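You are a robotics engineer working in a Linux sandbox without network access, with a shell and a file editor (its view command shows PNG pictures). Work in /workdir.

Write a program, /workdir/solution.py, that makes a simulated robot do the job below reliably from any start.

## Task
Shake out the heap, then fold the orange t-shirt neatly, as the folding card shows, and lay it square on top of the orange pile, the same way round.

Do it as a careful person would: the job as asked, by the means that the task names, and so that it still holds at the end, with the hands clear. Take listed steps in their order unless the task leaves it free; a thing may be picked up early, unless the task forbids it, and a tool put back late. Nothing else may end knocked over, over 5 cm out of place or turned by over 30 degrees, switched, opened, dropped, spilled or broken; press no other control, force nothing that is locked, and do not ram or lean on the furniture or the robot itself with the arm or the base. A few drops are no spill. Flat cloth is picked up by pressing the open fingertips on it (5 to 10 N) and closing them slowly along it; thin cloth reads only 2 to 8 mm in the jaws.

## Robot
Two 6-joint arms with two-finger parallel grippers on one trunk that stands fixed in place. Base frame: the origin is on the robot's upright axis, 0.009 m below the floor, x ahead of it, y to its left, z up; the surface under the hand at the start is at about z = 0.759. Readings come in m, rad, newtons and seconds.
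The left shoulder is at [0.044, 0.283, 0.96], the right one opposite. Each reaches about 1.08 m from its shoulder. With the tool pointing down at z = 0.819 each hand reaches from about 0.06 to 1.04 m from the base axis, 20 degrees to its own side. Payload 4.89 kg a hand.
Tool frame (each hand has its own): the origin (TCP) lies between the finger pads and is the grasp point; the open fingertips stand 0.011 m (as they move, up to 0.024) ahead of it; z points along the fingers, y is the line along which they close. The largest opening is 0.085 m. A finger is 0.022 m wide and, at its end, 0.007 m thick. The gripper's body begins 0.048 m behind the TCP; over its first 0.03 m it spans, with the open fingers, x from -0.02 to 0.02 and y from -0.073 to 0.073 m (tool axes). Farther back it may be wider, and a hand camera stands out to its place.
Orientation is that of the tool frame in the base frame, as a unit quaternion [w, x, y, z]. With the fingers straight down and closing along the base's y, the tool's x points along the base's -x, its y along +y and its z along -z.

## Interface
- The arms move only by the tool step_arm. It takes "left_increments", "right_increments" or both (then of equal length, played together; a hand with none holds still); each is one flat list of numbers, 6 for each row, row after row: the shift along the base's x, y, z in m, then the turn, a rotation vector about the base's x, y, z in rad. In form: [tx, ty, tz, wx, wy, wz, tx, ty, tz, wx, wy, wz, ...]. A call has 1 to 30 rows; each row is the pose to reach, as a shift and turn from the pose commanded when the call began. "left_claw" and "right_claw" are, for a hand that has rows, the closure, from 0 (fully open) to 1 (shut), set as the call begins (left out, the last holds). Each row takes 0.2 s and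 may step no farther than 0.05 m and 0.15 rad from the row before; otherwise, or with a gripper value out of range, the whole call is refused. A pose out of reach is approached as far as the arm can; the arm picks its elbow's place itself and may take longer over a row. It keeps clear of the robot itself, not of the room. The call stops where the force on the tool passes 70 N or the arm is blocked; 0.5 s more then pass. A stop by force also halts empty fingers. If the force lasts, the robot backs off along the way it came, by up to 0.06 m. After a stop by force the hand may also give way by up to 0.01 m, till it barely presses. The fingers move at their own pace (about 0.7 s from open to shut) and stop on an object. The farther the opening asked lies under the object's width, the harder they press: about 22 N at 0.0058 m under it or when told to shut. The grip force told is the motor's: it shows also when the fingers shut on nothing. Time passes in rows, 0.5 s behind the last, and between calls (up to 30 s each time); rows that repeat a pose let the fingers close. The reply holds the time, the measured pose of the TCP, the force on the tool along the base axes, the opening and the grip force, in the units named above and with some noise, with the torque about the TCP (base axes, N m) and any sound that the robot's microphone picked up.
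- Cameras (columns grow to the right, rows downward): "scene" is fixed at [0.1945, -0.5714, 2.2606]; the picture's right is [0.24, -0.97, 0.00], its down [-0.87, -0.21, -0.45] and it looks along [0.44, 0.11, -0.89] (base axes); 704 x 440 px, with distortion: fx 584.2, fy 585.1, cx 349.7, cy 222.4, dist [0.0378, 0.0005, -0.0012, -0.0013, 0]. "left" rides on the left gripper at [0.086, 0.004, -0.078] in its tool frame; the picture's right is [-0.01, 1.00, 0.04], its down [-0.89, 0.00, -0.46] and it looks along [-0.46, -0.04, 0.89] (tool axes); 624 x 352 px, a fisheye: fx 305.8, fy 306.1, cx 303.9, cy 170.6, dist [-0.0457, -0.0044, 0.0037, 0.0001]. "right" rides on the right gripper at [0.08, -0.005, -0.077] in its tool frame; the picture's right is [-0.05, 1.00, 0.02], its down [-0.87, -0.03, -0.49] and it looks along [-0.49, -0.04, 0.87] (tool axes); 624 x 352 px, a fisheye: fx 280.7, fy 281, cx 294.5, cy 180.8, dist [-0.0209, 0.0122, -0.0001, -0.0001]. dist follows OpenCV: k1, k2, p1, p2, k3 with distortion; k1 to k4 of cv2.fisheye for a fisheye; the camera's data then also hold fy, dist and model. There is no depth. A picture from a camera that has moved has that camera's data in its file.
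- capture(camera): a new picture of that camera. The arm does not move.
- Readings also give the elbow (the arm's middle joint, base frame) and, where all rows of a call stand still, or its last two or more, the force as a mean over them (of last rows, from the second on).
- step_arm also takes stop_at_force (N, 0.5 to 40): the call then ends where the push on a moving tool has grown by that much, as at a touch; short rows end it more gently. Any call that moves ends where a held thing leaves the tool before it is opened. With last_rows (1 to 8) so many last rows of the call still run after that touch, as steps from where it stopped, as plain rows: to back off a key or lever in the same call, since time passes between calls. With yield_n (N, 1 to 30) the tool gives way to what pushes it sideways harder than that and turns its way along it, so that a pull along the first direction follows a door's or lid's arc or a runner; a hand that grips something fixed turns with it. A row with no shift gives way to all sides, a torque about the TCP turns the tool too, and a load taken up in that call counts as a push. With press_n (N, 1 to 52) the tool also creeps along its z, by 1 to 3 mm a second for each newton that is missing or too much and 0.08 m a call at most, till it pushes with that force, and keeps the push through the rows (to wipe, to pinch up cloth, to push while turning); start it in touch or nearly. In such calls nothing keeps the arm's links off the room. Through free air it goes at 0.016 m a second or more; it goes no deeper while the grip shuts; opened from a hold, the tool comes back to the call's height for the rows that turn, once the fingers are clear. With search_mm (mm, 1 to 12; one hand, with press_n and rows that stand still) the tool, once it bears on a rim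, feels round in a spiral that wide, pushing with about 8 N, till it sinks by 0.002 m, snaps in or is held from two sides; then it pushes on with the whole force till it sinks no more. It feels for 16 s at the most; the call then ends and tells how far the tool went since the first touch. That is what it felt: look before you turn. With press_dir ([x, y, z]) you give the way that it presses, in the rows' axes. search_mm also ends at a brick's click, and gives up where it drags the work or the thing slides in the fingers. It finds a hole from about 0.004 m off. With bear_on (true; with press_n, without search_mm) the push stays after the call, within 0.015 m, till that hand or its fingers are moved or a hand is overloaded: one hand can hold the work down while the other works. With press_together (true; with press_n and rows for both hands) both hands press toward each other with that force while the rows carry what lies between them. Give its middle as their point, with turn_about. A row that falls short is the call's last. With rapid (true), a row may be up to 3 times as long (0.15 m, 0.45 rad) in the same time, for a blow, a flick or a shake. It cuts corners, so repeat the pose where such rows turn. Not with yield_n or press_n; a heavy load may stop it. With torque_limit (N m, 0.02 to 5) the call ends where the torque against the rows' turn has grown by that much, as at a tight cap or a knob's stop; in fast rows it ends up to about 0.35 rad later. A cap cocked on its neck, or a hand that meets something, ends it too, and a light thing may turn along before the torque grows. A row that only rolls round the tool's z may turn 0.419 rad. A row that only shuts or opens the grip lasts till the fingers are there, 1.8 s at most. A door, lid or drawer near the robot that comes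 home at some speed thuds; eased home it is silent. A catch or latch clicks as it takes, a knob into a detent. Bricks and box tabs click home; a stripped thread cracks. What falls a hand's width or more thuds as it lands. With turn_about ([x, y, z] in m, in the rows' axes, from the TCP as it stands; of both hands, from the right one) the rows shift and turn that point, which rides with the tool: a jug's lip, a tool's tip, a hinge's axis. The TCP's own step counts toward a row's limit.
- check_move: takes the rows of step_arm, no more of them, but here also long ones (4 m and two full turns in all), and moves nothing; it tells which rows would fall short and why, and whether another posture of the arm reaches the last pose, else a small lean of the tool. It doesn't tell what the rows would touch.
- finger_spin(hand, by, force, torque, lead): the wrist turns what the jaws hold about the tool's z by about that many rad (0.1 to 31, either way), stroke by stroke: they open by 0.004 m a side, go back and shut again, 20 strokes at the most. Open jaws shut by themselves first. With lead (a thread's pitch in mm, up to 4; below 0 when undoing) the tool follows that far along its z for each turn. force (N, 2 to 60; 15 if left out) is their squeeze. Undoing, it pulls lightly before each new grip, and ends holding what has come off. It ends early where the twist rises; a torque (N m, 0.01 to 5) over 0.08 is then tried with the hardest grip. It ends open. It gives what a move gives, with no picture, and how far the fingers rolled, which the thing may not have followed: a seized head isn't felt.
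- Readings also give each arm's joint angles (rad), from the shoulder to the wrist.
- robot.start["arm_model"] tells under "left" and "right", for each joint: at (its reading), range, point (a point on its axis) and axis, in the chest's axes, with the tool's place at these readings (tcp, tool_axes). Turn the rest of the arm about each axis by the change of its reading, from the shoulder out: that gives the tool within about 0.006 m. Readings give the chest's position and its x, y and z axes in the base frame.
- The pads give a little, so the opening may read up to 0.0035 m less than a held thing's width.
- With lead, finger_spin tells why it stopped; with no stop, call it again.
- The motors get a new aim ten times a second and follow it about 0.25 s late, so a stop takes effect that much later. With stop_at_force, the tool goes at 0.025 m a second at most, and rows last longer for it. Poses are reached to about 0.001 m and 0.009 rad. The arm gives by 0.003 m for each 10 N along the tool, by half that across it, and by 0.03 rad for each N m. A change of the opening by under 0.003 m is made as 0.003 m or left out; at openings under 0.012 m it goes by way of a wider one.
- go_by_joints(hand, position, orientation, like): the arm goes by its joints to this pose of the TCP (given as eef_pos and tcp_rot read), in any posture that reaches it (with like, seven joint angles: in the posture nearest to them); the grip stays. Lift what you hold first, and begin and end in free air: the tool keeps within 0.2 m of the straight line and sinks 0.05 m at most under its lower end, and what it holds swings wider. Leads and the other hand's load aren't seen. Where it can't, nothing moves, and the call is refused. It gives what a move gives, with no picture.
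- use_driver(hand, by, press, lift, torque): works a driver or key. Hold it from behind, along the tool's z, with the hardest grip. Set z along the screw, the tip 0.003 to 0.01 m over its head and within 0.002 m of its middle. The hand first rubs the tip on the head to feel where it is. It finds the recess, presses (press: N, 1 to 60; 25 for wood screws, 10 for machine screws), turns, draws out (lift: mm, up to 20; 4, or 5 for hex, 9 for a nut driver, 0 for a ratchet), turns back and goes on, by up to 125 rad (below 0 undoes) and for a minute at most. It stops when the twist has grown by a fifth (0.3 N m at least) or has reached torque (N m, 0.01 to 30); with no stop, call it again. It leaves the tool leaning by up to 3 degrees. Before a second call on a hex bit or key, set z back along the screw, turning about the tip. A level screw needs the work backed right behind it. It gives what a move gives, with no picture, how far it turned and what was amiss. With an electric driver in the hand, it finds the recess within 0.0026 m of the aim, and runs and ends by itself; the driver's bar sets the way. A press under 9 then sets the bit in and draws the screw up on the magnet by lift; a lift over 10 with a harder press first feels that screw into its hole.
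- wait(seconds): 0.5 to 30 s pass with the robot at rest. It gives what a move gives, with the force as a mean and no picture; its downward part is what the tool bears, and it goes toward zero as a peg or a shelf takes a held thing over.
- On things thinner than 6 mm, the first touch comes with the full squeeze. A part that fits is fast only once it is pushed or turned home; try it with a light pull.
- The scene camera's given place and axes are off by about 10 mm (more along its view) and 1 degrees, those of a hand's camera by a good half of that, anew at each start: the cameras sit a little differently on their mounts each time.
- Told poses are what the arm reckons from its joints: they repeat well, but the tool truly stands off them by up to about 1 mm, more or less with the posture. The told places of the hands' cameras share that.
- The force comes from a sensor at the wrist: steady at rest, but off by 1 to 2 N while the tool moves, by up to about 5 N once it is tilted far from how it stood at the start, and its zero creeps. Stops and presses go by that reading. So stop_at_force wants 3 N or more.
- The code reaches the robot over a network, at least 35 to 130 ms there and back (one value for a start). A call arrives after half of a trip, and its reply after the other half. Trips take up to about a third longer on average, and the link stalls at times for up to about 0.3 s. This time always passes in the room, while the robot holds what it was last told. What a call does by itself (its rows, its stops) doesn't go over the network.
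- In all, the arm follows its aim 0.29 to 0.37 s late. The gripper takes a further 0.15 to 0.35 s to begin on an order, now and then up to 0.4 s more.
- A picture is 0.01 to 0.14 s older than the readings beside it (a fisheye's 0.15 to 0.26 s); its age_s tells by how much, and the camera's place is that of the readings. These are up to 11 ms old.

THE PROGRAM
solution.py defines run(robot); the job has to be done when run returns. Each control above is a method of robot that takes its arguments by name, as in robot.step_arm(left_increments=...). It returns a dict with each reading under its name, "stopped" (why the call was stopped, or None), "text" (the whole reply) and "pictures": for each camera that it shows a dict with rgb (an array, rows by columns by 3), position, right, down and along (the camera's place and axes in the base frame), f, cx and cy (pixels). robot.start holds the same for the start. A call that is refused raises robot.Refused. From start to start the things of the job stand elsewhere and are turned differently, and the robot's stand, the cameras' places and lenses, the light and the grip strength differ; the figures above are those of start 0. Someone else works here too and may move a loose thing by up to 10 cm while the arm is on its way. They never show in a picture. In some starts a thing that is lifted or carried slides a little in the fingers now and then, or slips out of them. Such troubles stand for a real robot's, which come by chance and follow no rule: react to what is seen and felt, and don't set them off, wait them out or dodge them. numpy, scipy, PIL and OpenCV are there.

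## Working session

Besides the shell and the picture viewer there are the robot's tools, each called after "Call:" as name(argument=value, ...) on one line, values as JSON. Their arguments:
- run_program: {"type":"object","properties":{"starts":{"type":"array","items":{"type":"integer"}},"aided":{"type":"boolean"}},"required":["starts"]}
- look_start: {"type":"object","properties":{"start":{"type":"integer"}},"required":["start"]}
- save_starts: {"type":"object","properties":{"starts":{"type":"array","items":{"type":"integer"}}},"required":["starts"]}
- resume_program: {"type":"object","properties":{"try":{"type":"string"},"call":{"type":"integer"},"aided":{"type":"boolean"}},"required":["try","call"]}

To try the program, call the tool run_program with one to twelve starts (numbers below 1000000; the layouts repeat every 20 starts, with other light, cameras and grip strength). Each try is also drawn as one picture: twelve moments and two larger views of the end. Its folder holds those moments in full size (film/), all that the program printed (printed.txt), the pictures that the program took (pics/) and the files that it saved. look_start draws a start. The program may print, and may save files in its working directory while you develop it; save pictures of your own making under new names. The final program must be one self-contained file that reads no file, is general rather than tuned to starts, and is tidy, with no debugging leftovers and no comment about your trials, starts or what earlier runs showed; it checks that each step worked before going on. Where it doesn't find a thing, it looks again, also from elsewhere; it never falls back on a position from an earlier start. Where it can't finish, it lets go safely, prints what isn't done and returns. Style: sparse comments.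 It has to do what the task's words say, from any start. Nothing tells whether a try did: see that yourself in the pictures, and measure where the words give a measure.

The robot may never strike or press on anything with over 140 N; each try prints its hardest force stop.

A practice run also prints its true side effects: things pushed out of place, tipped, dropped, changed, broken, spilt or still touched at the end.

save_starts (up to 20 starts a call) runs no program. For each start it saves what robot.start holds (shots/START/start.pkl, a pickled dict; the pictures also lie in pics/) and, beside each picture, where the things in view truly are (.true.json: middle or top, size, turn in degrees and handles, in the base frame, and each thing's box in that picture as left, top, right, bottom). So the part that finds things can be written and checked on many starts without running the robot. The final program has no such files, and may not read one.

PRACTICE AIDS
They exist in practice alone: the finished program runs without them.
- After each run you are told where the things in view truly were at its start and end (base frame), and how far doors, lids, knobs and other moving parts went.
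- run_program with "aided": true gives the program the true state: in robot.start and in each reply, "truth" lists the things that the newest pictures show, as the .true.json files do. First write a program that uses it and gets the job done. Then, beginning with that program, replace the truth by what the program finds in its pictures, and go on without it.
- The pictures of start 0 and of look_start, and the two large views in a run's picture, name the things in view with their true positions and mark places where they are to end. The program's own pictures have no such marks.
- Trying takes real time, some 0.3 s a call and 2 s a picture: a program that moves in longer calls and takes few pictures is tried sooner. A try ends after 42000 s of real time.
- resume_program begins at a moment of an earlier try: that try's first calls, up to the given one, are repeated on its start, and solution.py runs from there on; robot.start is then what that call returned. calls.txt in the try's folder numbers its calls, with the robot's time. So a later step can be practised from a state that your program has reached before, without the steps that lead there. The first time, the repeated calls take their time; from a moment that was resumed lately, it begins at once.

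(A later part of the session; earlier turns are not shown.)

View /workdir/pics/a.png

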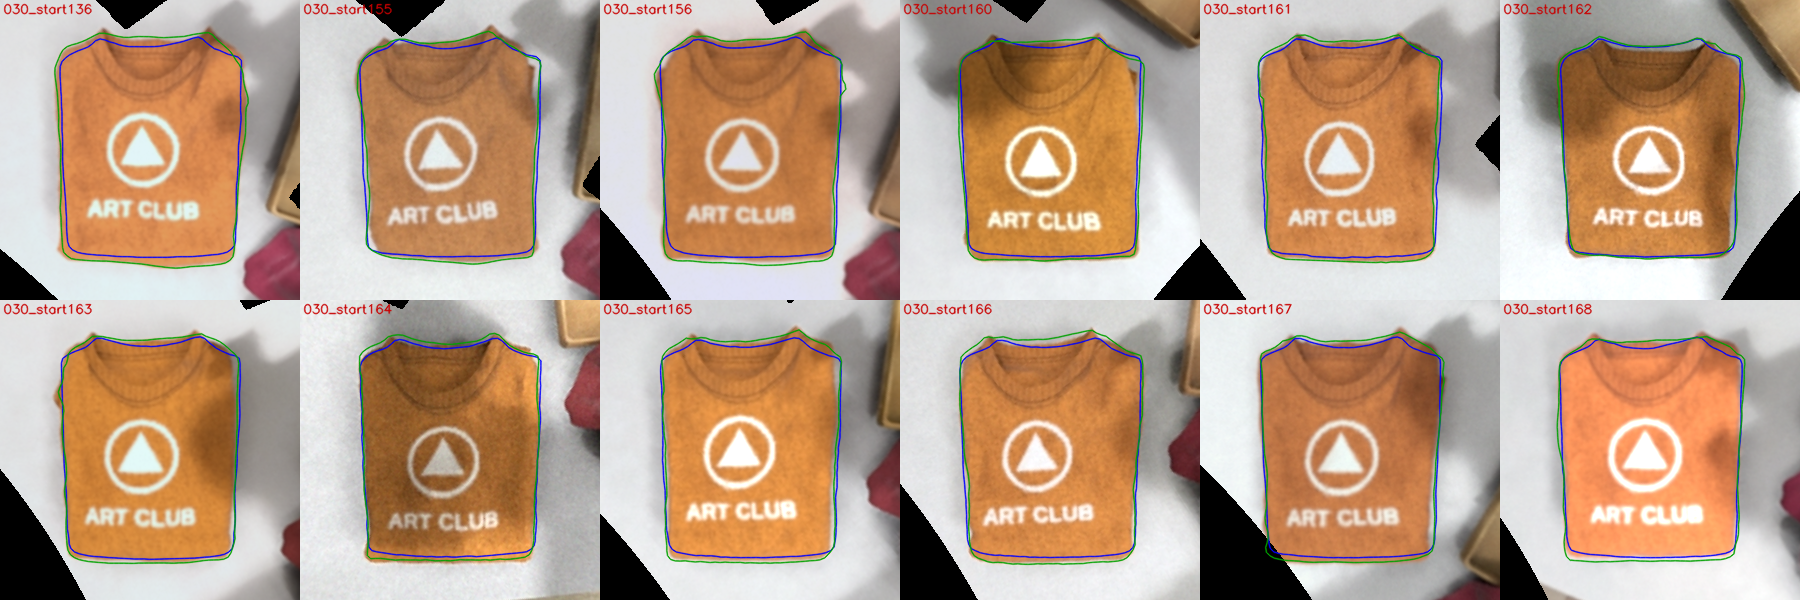

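View /workdir/runs/030_start163/film.png

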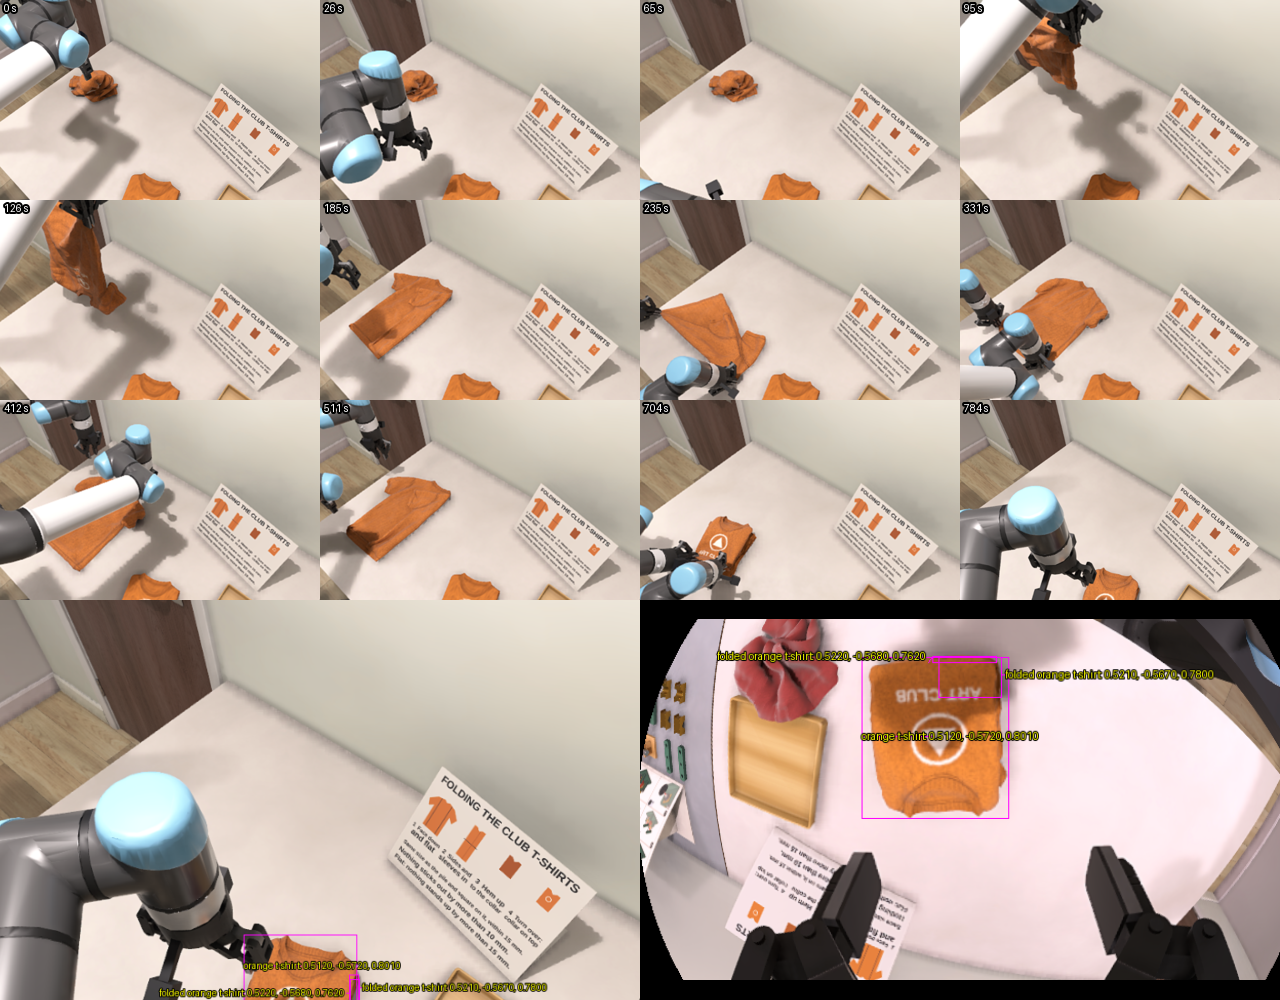

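Call:
save_starts(starts=[163])

```text
shots/163: start.pkl, pics/000_scene.true.json, pics/000_right.true.json, pics/000_left.true.json
```

```bash
cd /workdir/dev && cat replay.py | head -60; timeout 560 python3 replay.py 030_start163 2>&1 | tail -30; cat ../runs/030_start163/printed.txt
```

```text
"""replay.py run : the program on the kinematic stand-in, fed with the pictures of that try"""
import sys,traceback
from util import *
from fake import Fake
np.set_printoptions(precision=3,suppress=True,linewidth=200)
run=sys.argv[1]; k=int(run.split('start')[1]); P=pics(run)[3:]; z=np.median([p['position'][2] for p in P[4:7]])-0.42
F=Fake(k%20); F.start=pickle.load(open(f'/workdir/shots/{k}/start.pkl','rb')); F.now={a:b for a,b in F.start.items() if a!='pictures'}
G={}; f=f'/workdir/runs/{run}/solution.py'; exec(compile(open(f).read(),f,'exec'),G)
it=iter(withtool(P,k))
def capture(camera):
    p=dict(next(it)); t=p.pop('tool'); off=np.linalg.norm(t[0]-F.pose(camera)[0])
    if p['camera']!=camera or off>0.015: print('  diverged',p['name'][-14:],camera,round(off,3)); F.n+=1
    if F.n>3: raise SystemExit
    return dict(pictures={camera:p})
F.rng=np.random.default_rng(0); F.slip=0; F.capture=capture; Job=G['Job']; feel=Job.feel; Job.feel=lambda J,s:(feel(J,s),z)[1]
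m=Job.measure
def measure(J,*a):
    b=m(J,*a); print('box',b.middle,b.size,round(b.excess,3),round(b.fill,3)); return b
Job.measure=measure
def init(s,*a): Exception.__init__(s,*a); print('TROUBLE',a,[f.name for f in traceback.extract_stack()][-6:-1])
G['Trouble'].__init__=init
lf=Job.look_from
def look(J,s):
    a=J.hands.arm['right']; r=a.within_reach(s)
    if np.linalg.norm(r-s)>0.3: print('far look',s,r[4:],round(a.posture(r)['spare'],3))
    return lf(J,s)
Job.look_from=look
fc=G['find_cloth']; IM=[]
def find(plan,pics,z,table,where=True):
    c=fc(plan,pics,z,table,where)
    if c and len(pics)>1 and len(c.cut_off)>5:
        print('cut off',[p['name'][-13:-10] for p in pics],len(c.cut_off),c.cut_off.mean(0),c.middle)
        M=G['warmth_maps'](plan,pics,z,table)
        IM.append(np.hstack([cv2.resize(paint(plan,plan.draw(p,z)[0]/200*np.where(np.isfinite(m),1,0.5)[...,None],[c.edge]),(330,330)) for p,m in zip(pics,M)])); grid(IM,1)
    return c
G['find_cloth']=find
import cv2
J=Job(F); J.work()
Traceback (most recent call last):
  File "/workdir/dev/replay.py", line 7, in <module>
    F=Fake(k%20); F.start=pickle.load(open(f'/workdir/shots/{k}/start.pkl','rb')); F.now={a:b for a,b in F.start.items() if a!='pictures'}
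  File "/workdir/dev/fake.py", line 16, in __init__
    s.plan=lib.Plan((0,-1.3),(1.3,0.9),0.002); s.T=T=lib.Table(s.P,0.75); s.n=0
                                                     ~~~~~~~~~^^^^^^^^^^
  File "/workdir/dev/lib.py", line 423, in __init__
    side = profile(mesh(ys, np.arange(0.4, 0.85, 0.008))[..., ::-1] @ turn2(a).T, step)[3:-3]
           ~~~~~~~^^^^^^^^^^^^^^^^^^^^^^^^^^^^^^^^^^^^^^^^^^^^^^^^^^^^^^^^^^^^^^^^^^^^^
  File "/workdir/dev/lib.py", line 415, in profile
    return np.min([ndimage.maximum_filter1d(s, 5) for s in per_camera], 0) + 0.3 * np.mean(per_camera, 0)
           ~~~~~~^^^^^^^^^^^^^^^^^^^^^^^^^^^^^^^^^^^^^^^^^^^^^^^^^^^^^^^^^
ValueError: zero-size array to reduction operation minimum which has no identity
Done: the t-shirt lies folded on the orange pile.
```

```bash
cd /workdir && sed -n 1,520p solution.py
```

```text
"""Shake out the orange t-shirt, fold it as the card shows and lay it on the orange pile.

The hand cameras find the table, the heap and the pile. Both hands shake the heap out, hang it by its hem and lay it
face down, fold the sides and the hem in, and turn the packet over onto the pile. Where both hands cannot reach the
pile, it is slid nearer for that and pushed back to its place afterwards.
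"""
from contextlib import suppress
from itertools import product

import cv2
import numpy as np
from scipy import ndimage, optimize
from scipy.spatial import cKDTree
from scipy.spatial.transform import Rotation as Rot


def cam_axes(pic):
    return np.array([pic["right"], pic["down"], pic["along"]], float)


def project(pic, pts):
    q = (np.asarray(pts, float) - np.asarray(pic["position"], float)) @ cam_axes(pic).T
    d = np.asarray(pic.get("dist", np.zeros(5)), float)
    if pic.get("model") == "fisheye":
        r = np.hypot(q[..., 0], q[..., 1]) + 1e-12
        t = np.arctan2(r, q[..., 2])
        s = t * (1 + d[0] * t**2 + d[1] * t**4 + d[2] * t**6 + d[3] * t**8) / r
        x, y, ok = q[..., 0] * s, q[..., 1] * s, t < 1.3
    else:
        z = np.maximum(q[..., 2], 1e-6)
        a, b = q[..., 0] / z, q[..., 1] / z
        r2 = np.minimum(a * a + b * b, 9.0)
        k = 1 + d[0] * r2 + d[1] * r2**2 + d[4] * r2**3
        x = a * k + 2 * d[2] * a * b + d[3] * (r2 + 2 * a * a)
        y = b * k + d[2] * (r2 + 2 * b * b) + 2 * d[3] * a * b
        ok = (q[..., 2] > 0.02) & (r2 < 3.0)
    uv = np.stack([pic["f"] * x + pic["cx"], pic.get("fy", pic["f"]) * y + pic["cy"]], -1)
    return np.where(ok[..., None], uv, -1e4)


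def rays(pic, uv):
    uv = np.asarray(uv, float).reshape(-1, 1, 2)
    K = np.array([[pic["f"], 0, pic["cx"]], [0, pic.get("fy", pic["f"]), pic["cy"]], [0, 0, 1]], float)
    d = np.asarray(pic.get("dist", np.zeros(5)), float)
    if pic.get("model") == "fisheye":
        n = cv2.fisheye.undistortPoints(uv, K, d[:4])
    else:
        n = cv2.undistortPoints(uv, K, d)
    v = np.c_[n.reshape(-1, 2), np.ones(len(uv))] @ cam_axes(pic)
    return v / np.linalg.norm(v, axis=1, keepdims=True)


HANDS = ("left", "right")
SIDE = {"left": 1, "right": -1}
TABLE = 0.75
TIP = 0.024
OPENING = 0.085
PINCH = 0.028
EMPTY = 0.0006


class Trouble(Exception):
    pass


class Missed(Trouble):
    """A step did not begin, so it can be tried again after a new look."""


def rotv(v):
    return cv2.Rodrigues(np.array(v, float))[0]


def unit(v):
    return np.asarray(v, float) / (np.linalg.norm(v) + 1e-12)


def cross(a, b):
    return np.array([a[1] * b[2] - a[2] * b[1], a[2] * b[0] - a[0] * b[2], a[0] * b[1] - a[1] * b[0]])


def heading(v):
    return np.arctan2(v[1], v[0])


def toward(a):
    return np.array([np.cos(a), np.sin(a)])


def wrap(a):
    return (a + np.pi) % (2 * np.pi) - np.pi


def down(yaw=0.0, lean=(0.0, 0.0)):
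    """Fingers down, turned by yaw; the tips lean toward the level vector lean by its length."""
    return rotv([lean[1], -lean[0], 0]) @ rotv([0, 0, yaw]) @ np.diag([-1.0, 1.0, -1.0])


def state(xy, z, yaw=0.0, lean=(0.0, 0.0)):
    """A hand's state: the place of its shut fingertips, its yaw and its lean."""
    return np.array([xy[0], xy[1], z, yaw, lean[0], lean[1]], float)


def tool_pose(s):
    R = down(s[3], s[4:])
    return s[:3] - TIP * R[:, 2], R


def change(a, b):
    """The shift and the turn that lead from one tool pose to another."""
    return np.array([b[0] - a[0], Rot.from_matrix(b[1] @ a[1].T).as_rotvec()])


def between(a, b, t):
    shift, turn = t * change(a, b)
    return a[0] + shift, rotv(turn) @ a[1]


def moved(s, xy=(0.0, 0.0), z=0.0):
    return s + np.r_[xy, z, 0, 0, 0]


def tip_ahead(width):
    return np.sqrt(0.057**2 - max(width / 2 - 0.006, 0) ** 2) - 0.033


def dip(s, opening):
    """How far the lowest corner of the open fingers lies under the state's place."""
    R = down(s[3], s[4:])
    return (opening / 2 + 0.007) * abs(R[2, 1]) + 0.011 * abs(R[2, 0]) + (TIP - tip_ahead(opening)) * R[2, 2]


class Arm:
    """Closed-form posture of one arm, in the elbow-up branch that it starts in."""

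    def __init__(self, model, chest):
        pt = np.array(model["point"]) + chest
        across = np.array(model["axis"][1])
        flat = lambda v: np.linalg.norm(v - across * (v @ across))
        self.base = pt[0]
        self.upper, self.fore = flat(pt[3] - pt[1]), flat(pt[4] - pt[3])
        self.side = (pt[5] - pt[0]) @ across
        self.link = np.linalg.norm(np.cross(pt[6] - pt[5], model["axis"][6]))
        self.tool = abs((np.array(model["tcp"]) + chest - pt[5]) @ np.array(model["axis"][6]))

    def posture(self, s):
        p, R = tool_pose(s)
        z = R[:, 2]
        wrist = p - self.tool * z
        d = wrist - self.base
        pan = heading(d) - np.arcsin(np.clip(self.side / np.hypot(d[0], d[1]), -1, 1))
        out, across = np.array([np.cos(pan), np.sin(pan), 0]), np.array([-np.sin(pan), np.cos(pan), 0])
        link = unit(cross(z, across))
        knuckle = wrist - self.link * link
        end = knuckle - self.side * across
        a, b = (end - self.base) @ out, (end - self.base)[2]
        span = np.hypot(a, b)
        bend = (self.upper**2 + span**2 - self.fore**2) / (2 * self.upper * span)
        up = np.arctan2(b, a) + np.arccos(np.clip(bend, -1, 1))
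        elbow = self.base + self.upper * (np.cos(up) * out + [0, 0, np.sin(up)])
        shift = self.side * across
        links = [(self.base, self.base + 1.1 * shift, 0.08), (self.base + shift, elbow + shift, 0.062),
                 (elbow + shift, elbow, 0.062), (elbow, end, 0.048), (end - 0.1 * shift, knuckle, 0.05),
                 (knuckle, wrist, 0.05), (wrist, p - 0.09 * z, 0.046),
                 (p + R @ [0.04, 0, -0.1], p + R @ [0.085, 0, -0.088], 0.03),
                 (p + R @ [0, -0.04, -0.06], p + R @ [0, 0.04, -0.06], 0.022), (p - 0.05 * z, p + 0.01 * z, 0.02)]
        roll = s[3] - pan + wrap(np.arctan2(cross(link, R[:, 0]) @ z, -link @ R[:, 0]) - s[3] + pan)
        room = min(span - 0.18, a - 0.065, np.hypot(*wrist[:2]) - 0.28)
        return dict(spare=self.upper + self.fore - span, room=room, links=links, roll=roll)

    def within_reach(self, s):
        """The state with as much lean added as the arm needs to get there; drawn back where that is not enough."""
        fits = lambda q: q["spare"] >= 0.015 and q["room"] >= 0
        q = self.posture(s)
        if fits(q):
            return s
        out = np.r_[0, 0, 0, 0, unit(s[:2] - self.base[:2])] * np.sign(q["room"])
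        lo, hi = 0.0, 1.15
        for _ in range(9):
            mid = (lo + hi) / 2
            lo, hi = (lo, mid) if fits(self.posture(s + mid * out)) else (mid, hi)
        return self.drawn_back(s + min(hi, 1.3 - s @ out) * out, 0.005)

    def drawn_back(self, s, spare):
        """The state moved toward the shoulder until the arm has so much of its length to spare."""
        short = max(0, spare - self.posture(s)["spare"])
        return s + np.r_[1.1 * short * unit(self.base - s[:3]), 0, 0, 0]

    def spheres(self, s):
        links = self.posture(s)["links"]
        t = np.linspace(0, 1, 9)[:, None]
        return np.vstack([a + t * (b - a) for a, b, _ in links]), np.repeat([r for _, _, r in links], len(t))


class Hands:
    def __init__(self, robot):
        self.robot, self.now = robot, robot.start
        self.arm = {h: Arm(self.now["arm_model"][h], np.array(self.now["chest position"])) for h in HANDS}
        self.at, self.aim, self.mount, self.fix = {}, {}, {}, {}
        for h in HANDS:
            p, R = self.pose(h)
            pic = self.now["pictures"][h]
            self.mount[h] = R.T @ (pic["position"] - p), R.T @ cam_axes(pic).T
            self.at[h], self.fix[h] = np.zeros(6), np.zeros(6)
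            self.resync(h)

    def pose(self, h):
        w, x, y, z = self.now[h + "_tcp_rot"]
        return np.array(self.now[h + "_eef_pos"], float), Rot.from_quat([x, y, z, w]).as_matrix()

    def width(self, h):
        return self.now[h + "_grip_width"]

    def resync(self, h, sink=0.0):
        p, R = self.pose(h)
        p = p + sink * R[:, 2]
        lean = unit(R[:2, 2]) * np.arccos(np.clip(-R[2, 2], -1, 1))
        yaw = heading(-(rotv([lean[1], -lean[0], 0]).T @ R)[:, 0])
        self.aim[h] = p, R
        self.at[h] = np.r_[p + TIP * R[:, 2], self.at[h][3] + wrap(yaw - self.at[h][3]), lean]

    def gap(self, states):
        (a, ra), (b, rb) = (self.arm[h].spheres(self.arm[h].within_reach(states[h])) for h in HANDS)
        return (np.linalg.norm(a[:, None] - b, axis=-1) - ra[:, None] - rb).min()

    def least_gap(self, legs, start=None, samples=8):
        at, gaps = start or self.at, [1.0]
        for leg in legs:
            to = {**at, **leg}
            for t in np.arange(1, samples + 1) / samples:
                gaps.append(self.gap({h: at[h] + t * (to[h] - at[h]) for h in HANDS}))
            at = to
        return min(gaps)

    def rows(self, legs, step, turn):
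        """Tool poses for each row along straight legs; a leg may give its own step length."""
        at = {h: self.at[h] for h in HANDS if any(h in leg for leg in legs)}
        last = {h: self.aim[h] for h in at}
        size = lambda a, b, d: max((np.linalg.norm(change(a[h], b[h]), axis=1) / (d, turn)).max() for h in a)
        rows = []
        for leg in legs:
            to = {h: np.asarray(leg.get(h, at[h]), float) for h in at}
            poses = lambda t: {h: tool_pose(self.arm[h].within_reach(at[h] + t * (to[h] - at[h]))) for h in at}
            ts = np.linspace(0, 1, 9)
            way = [poses(t) for t in ts]
            cost = np.r_[0, np.cumsum([size(a, b, leg.get("step", step)) + 1e-6 for a, b in zip(way, way[1:])])]
            n = int(np.ceil(cost[-1]))
            for t in np.interp(np.arange(1, n + 1) * cost[-1] / n, cost, ts):
                row = poses(t)
                parts = int(np.ceil(size(last, row, step) / 1.04 + 1e-9))
                rows += [{h: between(last[h], row[h], f) for h in at} for f in np.arange(1, parts + 1) / parts]
                last = row
            at = to
        return rows, at

    def move(self, *legs, opening=None, **opts):
        """Go through the legs; tells whether the hands got to the end of them."""
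        gain = 3 if opts.get("rapid") else 1
        rows, end = self.rows(legs, 0.047 * gain, 0.14 * gain)
        while rows:
            turns = [max(np.linalg.norm(change(self.aim[h], row[h])[1]) for h in row) for row in rows[:30]]
            n = next((i for i, a in enumerate(turns) if a > 2.9), len(turns))
            part, rows = rows[:n], rows[n:]
            args = {h + "_increments": np.ravel([change(self.aim[h], row[h]) for row in part]).tolist() for h in end}
            if opening is not None:
                widths = opening if isinstance(opening, dict) else dict.fromkeys(end, opening)
                args.update({h + "_claw": float(np.clip(1 - w / OPENING, 0, 1)) for h, w in widths.items()})
            self.now = self.robot.step_arm(**args, **opts)
            self.aim.update(part[-1])
            short = 0.0
            if "out of reach" in self.now["text"]:
                short = max(np.linalg.norm(self.pose(h)[0] - self.aim[h][0]) for h in end)
            if self.now["stopped"] or short > 0.006 or "press_n" in opts:
                for h in end:
                    self.resync(h, 0.0003 * opts.get("press_n", 0))
                return not (self.now["stopped"] or rows or short > 0.025)
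        self.at.update(end)
        return True

    def shifted(self, hands, by):
        return {h: self.at[h] + np.r_[by, 0, 0, 0] for h in hands}

    def stay(self, hands, n=1):
        return [{h: self.at[h] for h in hands}] * n

    def look(self, h):
        pic = dict(self.robot.capture(camera=h)["pictures"][h], camera=h)
        pic["tool"] = (*self.pose(h), self.width(h))
        pic["told"] = np.array(pic["position"], float), cam_axes(pic)
        return corrected(pic, self.fix[h])

    def facing(self, h, target, distance, yaw=0.0, lean=(0.0, 0.0)):
        """The state in which the clear part of the hand's picture is centred on the target."""
        R = down(yaw, lean)
        place, axes = self.mount[h]
        tip = np.asarray(target) - R @ (place + distance * unit(axes @ [0, -0.22, 1]) - [0, 0, TIP])
        return state(tip, tip[2], yaw, lean)

    def camera_at(self, h, place, yaw):
        """The state in which the hand's camera looks straight down from the place."""
        lean = -0.27 * toward(yaw)
        tip = place - down(yaw, lean) @ (self.mount[h][0] - [0, 0, TIP])
        return state(tip, tip[2], yaw, lean)


def corrected(pic, fix):
    """The picture's camera data with a correction of the mount (shift and turn in tool axes)."""
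    R = pic["tool"][1]
    position, axes = pic["told"]
    right, below, along = axes @ rotv(R @ fix[3:]).T
    return dict(pic, position=position + R @ fix[:3], right=right, down=below, along=along)


class Plan:
    """A level grid on which pictures are drawn from above: +x is up, +y is to the left."""

    def __init__(self, lo, hi, res):
        self.hi, self.res = np.asarray(hi, float), res
        n = np.round((self.hi - lo) / res).astype(int)
        self.shape = tuple(n)
        self.xy = self.hi - res * np.stack(np.meshgrid(np.arange(n[0]), np.arange(n[1]), indexing="ij"), -1)

    def pixel(self, xy):
        return ((self.hi - np.asarray(xy)) / self.res)[..., ::-1]

    def place(self, uv):
        return self.hi - self.res * np.asarray(uv, float)[..., ::-1]

    def sample(self, img, xy):
        uv = self.pixel(xy)
        return ndimage.map_coordinates(np.asarray(img, np.float32), [uv[..., 1], uv[..., 0]], order=1, mode="nearest")

    def fill(self, polygon):
        m = np.zeros(self.shape, np.uint8)
        cv2.fillPoly(m, [np.round(self.pixel(polygon) * 16).astype(np.int32)], 1, shift=4)
        return m > 0

    def draw(self, pic, z):
        """The picture as it falls on height z, and how far each cell lies inside its usable part."""
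        uv = project(pic, np.dstack([self.xy, np.broadcast_to(z, self.shape)])).astype(np.float32)
        rgb = cv2.remap(np.asarray(pic["rgb"], np.float32), uv[..., 0], uv[..., 1], cv2.INTER_LINEAR)
        return rgb, cv2.remap(usable(pic), uv[..., 0], uv[..., 1], cv2.INTER_LINEAR)

    def outline(self, mask):
        found = cv2.findContours(mask.astype(np.uint8), cv2.RETR_EXTERNAL, cv2.CHAIN_APPROX_NONE)[0]
        return self.place(max(found, key=cv2.contourArea)[:, 0])


def disc(r):
    r = max(1, int(round(r)))
    return cv2.getStructuringElement(cv2.MORPH_ELLIPSE, (2 * r + 1, 2 * r + 1))


def morph(mask, op, r):
    return cv2.morphologyEx(mask.astype(np.uint8), op, disc(r)) > 0


def usable(pic):
    """Pixel distance from the picture's rim and from the hand's own fingers."""
    if "usable" not in pic:
        h, w = pic["rgb"].shape[:2]
        ok = np.zeros((h, w), np.uint8)
        ok[2:-2, 2:-2] = 1
        if pic.get("model") == "fisheye":
            v, u = np.mgrid[:h, :w]
            ok[np.hypot(u - pic["cx"], v - pic["cy"]) > 1.03 * pic["f"]] = 0
        if "tool" in pic:
            p, R, width = pic["tool"]
            finger = width / 2 - 0.006, width / 2 + 0.018, 0.017, -0.03, tip_ahead(width) + 0.006
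            knuckle = min(width / 2, 0.02), 0.075, 0.025, -0.06, tip_ahead(width) - 0.04
            for s, (a, b, x, near, far) in product((-1, 1), (finger, knuckle)):
                uv = project(pic, p + np.array(list(product((-x, x), (s * a, s * b), (near, far)))) @ R.T)
                uv = uv[uv[:, 0] > -1e3]
                if len(uv) > 2:
                    cv2.fillConvexPoly(ok, cv2.convexHull(uv.astype(np.int32)), 0)
        pic["usable"] = cv2.distanceTransform(ok, cv2.DIST_L2, 3)
    return pic["usable"]


def balanced(rgb, where):
    """Colours relative to the bare table top."""
    px = rgb[where]
    px = px[px.min(1) >= np.percentile(px.min(1), 55)]
    return rgb / np.maximum(np.median(px, 0), 1)


def warmth(c):
    return (c[..., 0] - c[..., 2]) / (c[..., 0] + c[..., 2] + 0.04)


def redness(c):
    return (c[..., 0] - c[..., 1]) / (c[..., 0] + c[..., 1] + 0.04)


def turn2(a):
    return np.array([[np.cos(a), -np.sin(a)], [np.sin(a), np.cos(a)]])


class Table:
    """The top's own frame: depth from its front edge, and y from its left edge (negative on the top)."""

    def __init__(self, pics, z):
        plan = Plan((0.1, -0.9), (1.25, 0.8), 0.004)
        views = {}
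        for pic in pics:
            rgb, w = plan.draw(pic, z)
            ahead = (w > 3) & (np.linalg.norm(plan.xy - (0.6, -0.25), axis=-1) < 0.25)
            c = cv2.GaussianBlur(balanced(rgb, ahead), (0, 0), 0.8)
            light = np.clip(np.log(c[..., 2] + 0.02) - 2 * np.abs(warmth(c)), -0.6, 0.1)
            views.setdefault(pic["camera"], []).append(np.where(w > 3, light, np.nan))

        def profile(pts, score):
            per_camera = []
            for lights in views.values():
                s = np.concatenate([score(plan.sample(light, pts)) for light in lights], 1)
                seen = np.isfinite(s)
                per_camera.append(np.where(seen, s, 0).sum(1) / (seen.sum(1) + 20))
            return np.min([ndimage.maximum_filter1d(s, 5) for s in per_camera], 0) + 0.3 * np.mean(per_camera, 0)

        step = lambda v: np.clip(np.roll(v, -2, 0) - np.roll(v, 2, 0), -0.4, 0.4)
        groove = lambda v: np.clip(np.roll(v, -7, 0) + np.roll(v, 7, 0) - 2 * v, -0.1, 0.1)
        mesh = lambda a, b: np.stack(np.meshgrid(a, b, indexing="ij"), -1)
        xs, ys = np.arange(0.14, 0.48, 0.004), np.arange(0.7, -0.3, -0.004)
        best = None
        for a in np.radians(np.arange(-16, 16.1, 1.0)):
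            side = profile(mesh(ys, np.arange(0.4, 0.85, 0.008))[..., ::-1] @ turn2(a).T, step)[3:-3]
            left = ys[3 + side.argmax()]
            front = profile(mesh(xs, left - np.arange(0.03, 0.7, 0.008)) @ turn2(a).T, step)[3:-3]
            if best is None or side.max() + front.max() > best[0]:
                best = side.max() + front.max(), a, xs[3 + front.argmax()], left
        _, self.angle, front, left = best
        self.axes, self.z = turn2(self.angle), z
        self.corner = self.axes @ [front, left]
        ds = np.arange(0.62, 0.92, 0.004)
        back = profile(self.base(mesh(ds, -np.arange(0.03, 0.6, 0.008))), groove)[8:-8]
        self.depth = ds[8 + back.argmax()]

    def base(self, q):
        return self.corner + np.asarray(q, float) @ self.axes.T

    def own(self, xy):
        return (np.asarray(xy, float)[..., :2] - self.corner) @ self.axes

    def inside(self, xy):
        q = self.own(xy)
        return np.minimum(np.minimum(q[..., 0], self.depth - q[..., 0]), -q[..., 1])


def mosaic(plan, pics, z, table):
    total, weight = np.zeros((*plan.shape, 3), np.float32), np.zeros(plan.shape, np.float32)
    top = table.inside(plan.xy) > 0.01
    for pic in pics:
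        rgb, w = plan.draw(pic, z)
        if (top & (w > 2)).sum() < 200:
            continue
        slant = np.linalg.norm(plan.xy - pic["position"][:2], axis=-1) / (pic["position"][2] - z)
        w = np.clip((w - 1.5) / 12, 0, 1) * (np.exp(-14 * slant) + 1e-12)
        total += (balanced(rgb, top & (w > 0)) * w[..., None]).astype(np.float32)
        weight += w
    return total / np.maximum(weight, 1e-30)[..., None], weight > 0


def orange_blobs(plan, colour, where):
    """Patches of orange cloth, each with its print (the pale marks within it)."""
    c = cv2.GaussianBlur(colour, (0, 0), 0.8)
    w, r = warmth(c), redness(c)
    hue = where & (w > 0.15) & (r < 0.8 * w) & (r > 0.1 * w)
    if hue.sum() < 50:
        return []
    strong = hue & (w + r > 0.72 * np.percentile((w + r)[hue], 70))
    strong = ndimage.binary_fill_holes(morph(strong, cv2.MORPH_OPEN, 0.005 / plan.res))
    labels, n = ndimage.label(morph(strong, cv2.MORPH_OPEN, 0.02 / plan.res))
    blobs = []
    for k in range(1, n + 1):
        m = labels == k
        if m.sum() * plan.res**2 > 0.008:
            core = morph(m, cv2.MORPH_ERODE, 0.02 / plan.res)
            pale = core & (w < 0.6 * np.median(w[m]))
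            blobs.append(dict(middle=plan.xy[m].mean(0), tone=np.median((w + r)[m]), print=pale.sum() * plan.res**2))
    return blobs


def print_image(plan, pic, z):
    """How pale each cell is next to the orange cloth round it: 0 on cloth, about 1 on the print."""
    rgb, w = plan.draw(pic, z)
    pale = rgb[..., 2] / (rgb[..., 0] + 5)
    low, high = np.percentile(pale, (35, 97))
    return np.clip((pale - low) / (high - low + 1e-6), 0, 1.2).astype(np.float32), w.min() > 1


def on_level(pic, uv, z):
    d = rays(pic, uv)
    return pic["position"] + d * ((z - pic["position"][2]) / d[:, 2:])


def calibrate(pics, middle):
    """Mount correction that makes all views agree on the pile's print, and the print's height."""
    plan = Plan(middle[:2] - 0.062, middle[:2] + 0.062, 0.001)
    window = np.clip((0.062 - np.linalg.norm(plan.xy - middle[:2], axis=-1)) / 0.01, 0, 1).astype(np.float32)
    views = [(pic, img) for pic in pics for img, whole in [print_image(plan, pic, middle[2])] if whole]
    if len(views) < 4:
        return None
    views.sort(key=lambda v: v[0]["position"][2])
    marks = plan.pixel(middle[:2] + 0.025 * np.array([[1, 0], [0, 1], [-1, 0], [0, -1]]))
    model, inside, seen = views[0][1], (window > 0.5).astype(np.uint8), []
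    for pic, img in views:
        match = cv2.matchTemplate(np.pad(img * window, 25), model * window, cv2.TM_CCOEFF)
        warp = np.c_[np.eye(2), np.array(cv2.minMaxLoc(match)[3]) - 25].astype(np.float32)
        try:
            score, warp = cv2.findTransformECC(model, img, warp, cv2.MOTION_EUCLIDEAN, (3, 60, 1e-5), inside, 5)
        except cv2.error:
            continue
        if score > 0.7:
            xy = plan.place(marks @ warp[:, :2].T + warp[:, 2])
            seen.append((pic, project(pic, np.c_[xy, np.full(4, middle[2])])))
    if len(seen) < 4:
        return None

    def misfit(v):
        xy = np.array([on_level(corrected(pic, v[:6]), uv, v[6])[:, :2] for pic, uv in seen])
```

```bash
cd /workdir/dev && sed -n 1,25p fake.py; sed -i 's/F=Fake(k%20);/F=Fake(4);/' replay.py; timeout 560 python3 replay.py 030_start163 2>&1 | tail -30
```

```text
"""Kinematic stand-in for the robot, to catch crashes and over-long rows before a real try."""
import sys, os, pickle, runpy, numpy as np, cv2
from scipy.spatial.transform import Rotation as Rot
sys.path.insert(0,'/workdir/dev')
from util import *
import cam
class Fake:
    class Refused(Exception): pass
    def __init__(s, k):
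        s.start=pickle.load(open(f'/workdir/shots/{k}/start.pkl','rb')); s.now={a:b for a,b in s.start.items() if a!='pictures'}
        s.P=withtool(pics(f'005_start{k}')[3:],k); s.t=0; import hashlib; s.log=hashlib.md5()
        s.mount={}
        for h in ('left','right'):
            p,R=s.pose(h); q=s.start['pictures'][h]; s.mount[h]=R.T@(q['position']-p),R.T@cam.cam_axes(q).T
        import lib
        s.plan=lib.Plan((0,-1.3),(1.3,0.9),0.002); s.T=T=lib.Table(s.P,0.75); s.n=0
        s.tex=(np.clip(lib.mosaic(s.plan,s.P,0.755,T)[0]*200,0,255)).astype(np.uint8)
    def pose(s,h):
        w,x,y,z=s.now[h+'_tcp_rot']; return np.array(s.now[h+'_eef_pos']),Rot.from_quat([x,y,z,w]).as_matrix()
    def step_arm(s,**a):
        s.log.update(repr(sorted((k,np.round(np.array(v,float),6).tolist()) for k,v in a.items())).replace('-0.0,','0.0,').replace('-0.0]','0.0]').encode())
        for h in ('left','right'):
            if 0<s.now[h+'_grip_width']<0.005 and s.rng.random()<s.slip: s.now[h+'_grip_width']=0.0
        s.now=dict(s.now,stopped=None,text=''); g=3 if a.get('rapid') else 1
        for h in ('left','right'):
box [ 0.514 -0.572] [0.213 0.174] 0.006 0.988
box [ 0.515 -0.571] [0.214 0.174] 0.007 0.996
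  diverged s/104_left.png left 0.016
  diverged /105_right.png right 0.016
cut off ['/10', '105'] 139 [ 0.662 -0.102] [ 0.769 -0.105]
TROUBLE ('the cloth has been moved',) ['again', 'fold_side', 'fold', 'pinch', 'hover']
TROUBLE ('the cloth has been moved',) ['again', 'fold_side', 'fold', 'pinch', 'hover']
TROUBLE ('the cloth has been moved',) ['again', 'fold_side', 'fold', 'pinch', 'hover']
cut off ['/20', '206'] 139 [ 0.667 -0.107] [ 0.776 -0.12 ]
cut off ['/22', '226'] 138 [ 0.665 -0.105] [ 0.773 -0.107]
TROUBLE ('the cloth has been moved',) ['spread_out', 'shake_out', 'lift', 'pinch', 'hover']
TROUBLE ('the cloth has been moved',) ['spread_out', 'shake_out', 'lift', 'pinch', 'hover']
TROUBLE ('the cloth has been moved',) ['spread_out', 'shake_out', 'lift', 'pinch', 'hover']
TROUBLE ('the cloth has been moved',) ['spread_out', 'shake_out', 'lift', 'pinch', 'hover']
TROUBLE ('the cloth has been moved',) ['spread_out', 'shake_out', 'lift', 'pinch', 'hover']
TROUBLE ('the cloth has been moved',) ['spread_out', 'shake_out', 'lift', 'pinch', 'hover']
cut off ['/30', '308'] 154 [ 0.666 -0.104] [ 0.76 -0.1 ]
TROUBLE ('the cloth has been moved',) ['again', 'fold_side', 'fold', 'pinch', 'hover']
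box [ 0.711 -0.091] [0.209 0.168] 0.004 1.007
box [ 0.515 -0.572] [0.215 0.175] 0.006 0.995
box [0.758 0.024] [0.214 0.173] 0.006 0.998
box [ 0.502 -0.221] [0.21  0.174] 0.007 0.999
box [ 0.506 -0.22 ] [0.221 0.177] 0.011 1.003
box [ 0.515 -0.41 ] [0.224 0.174] 0.007 0.997
box [ 0.522 -0.568] [0.224 0.171] 0.007 0.999
```

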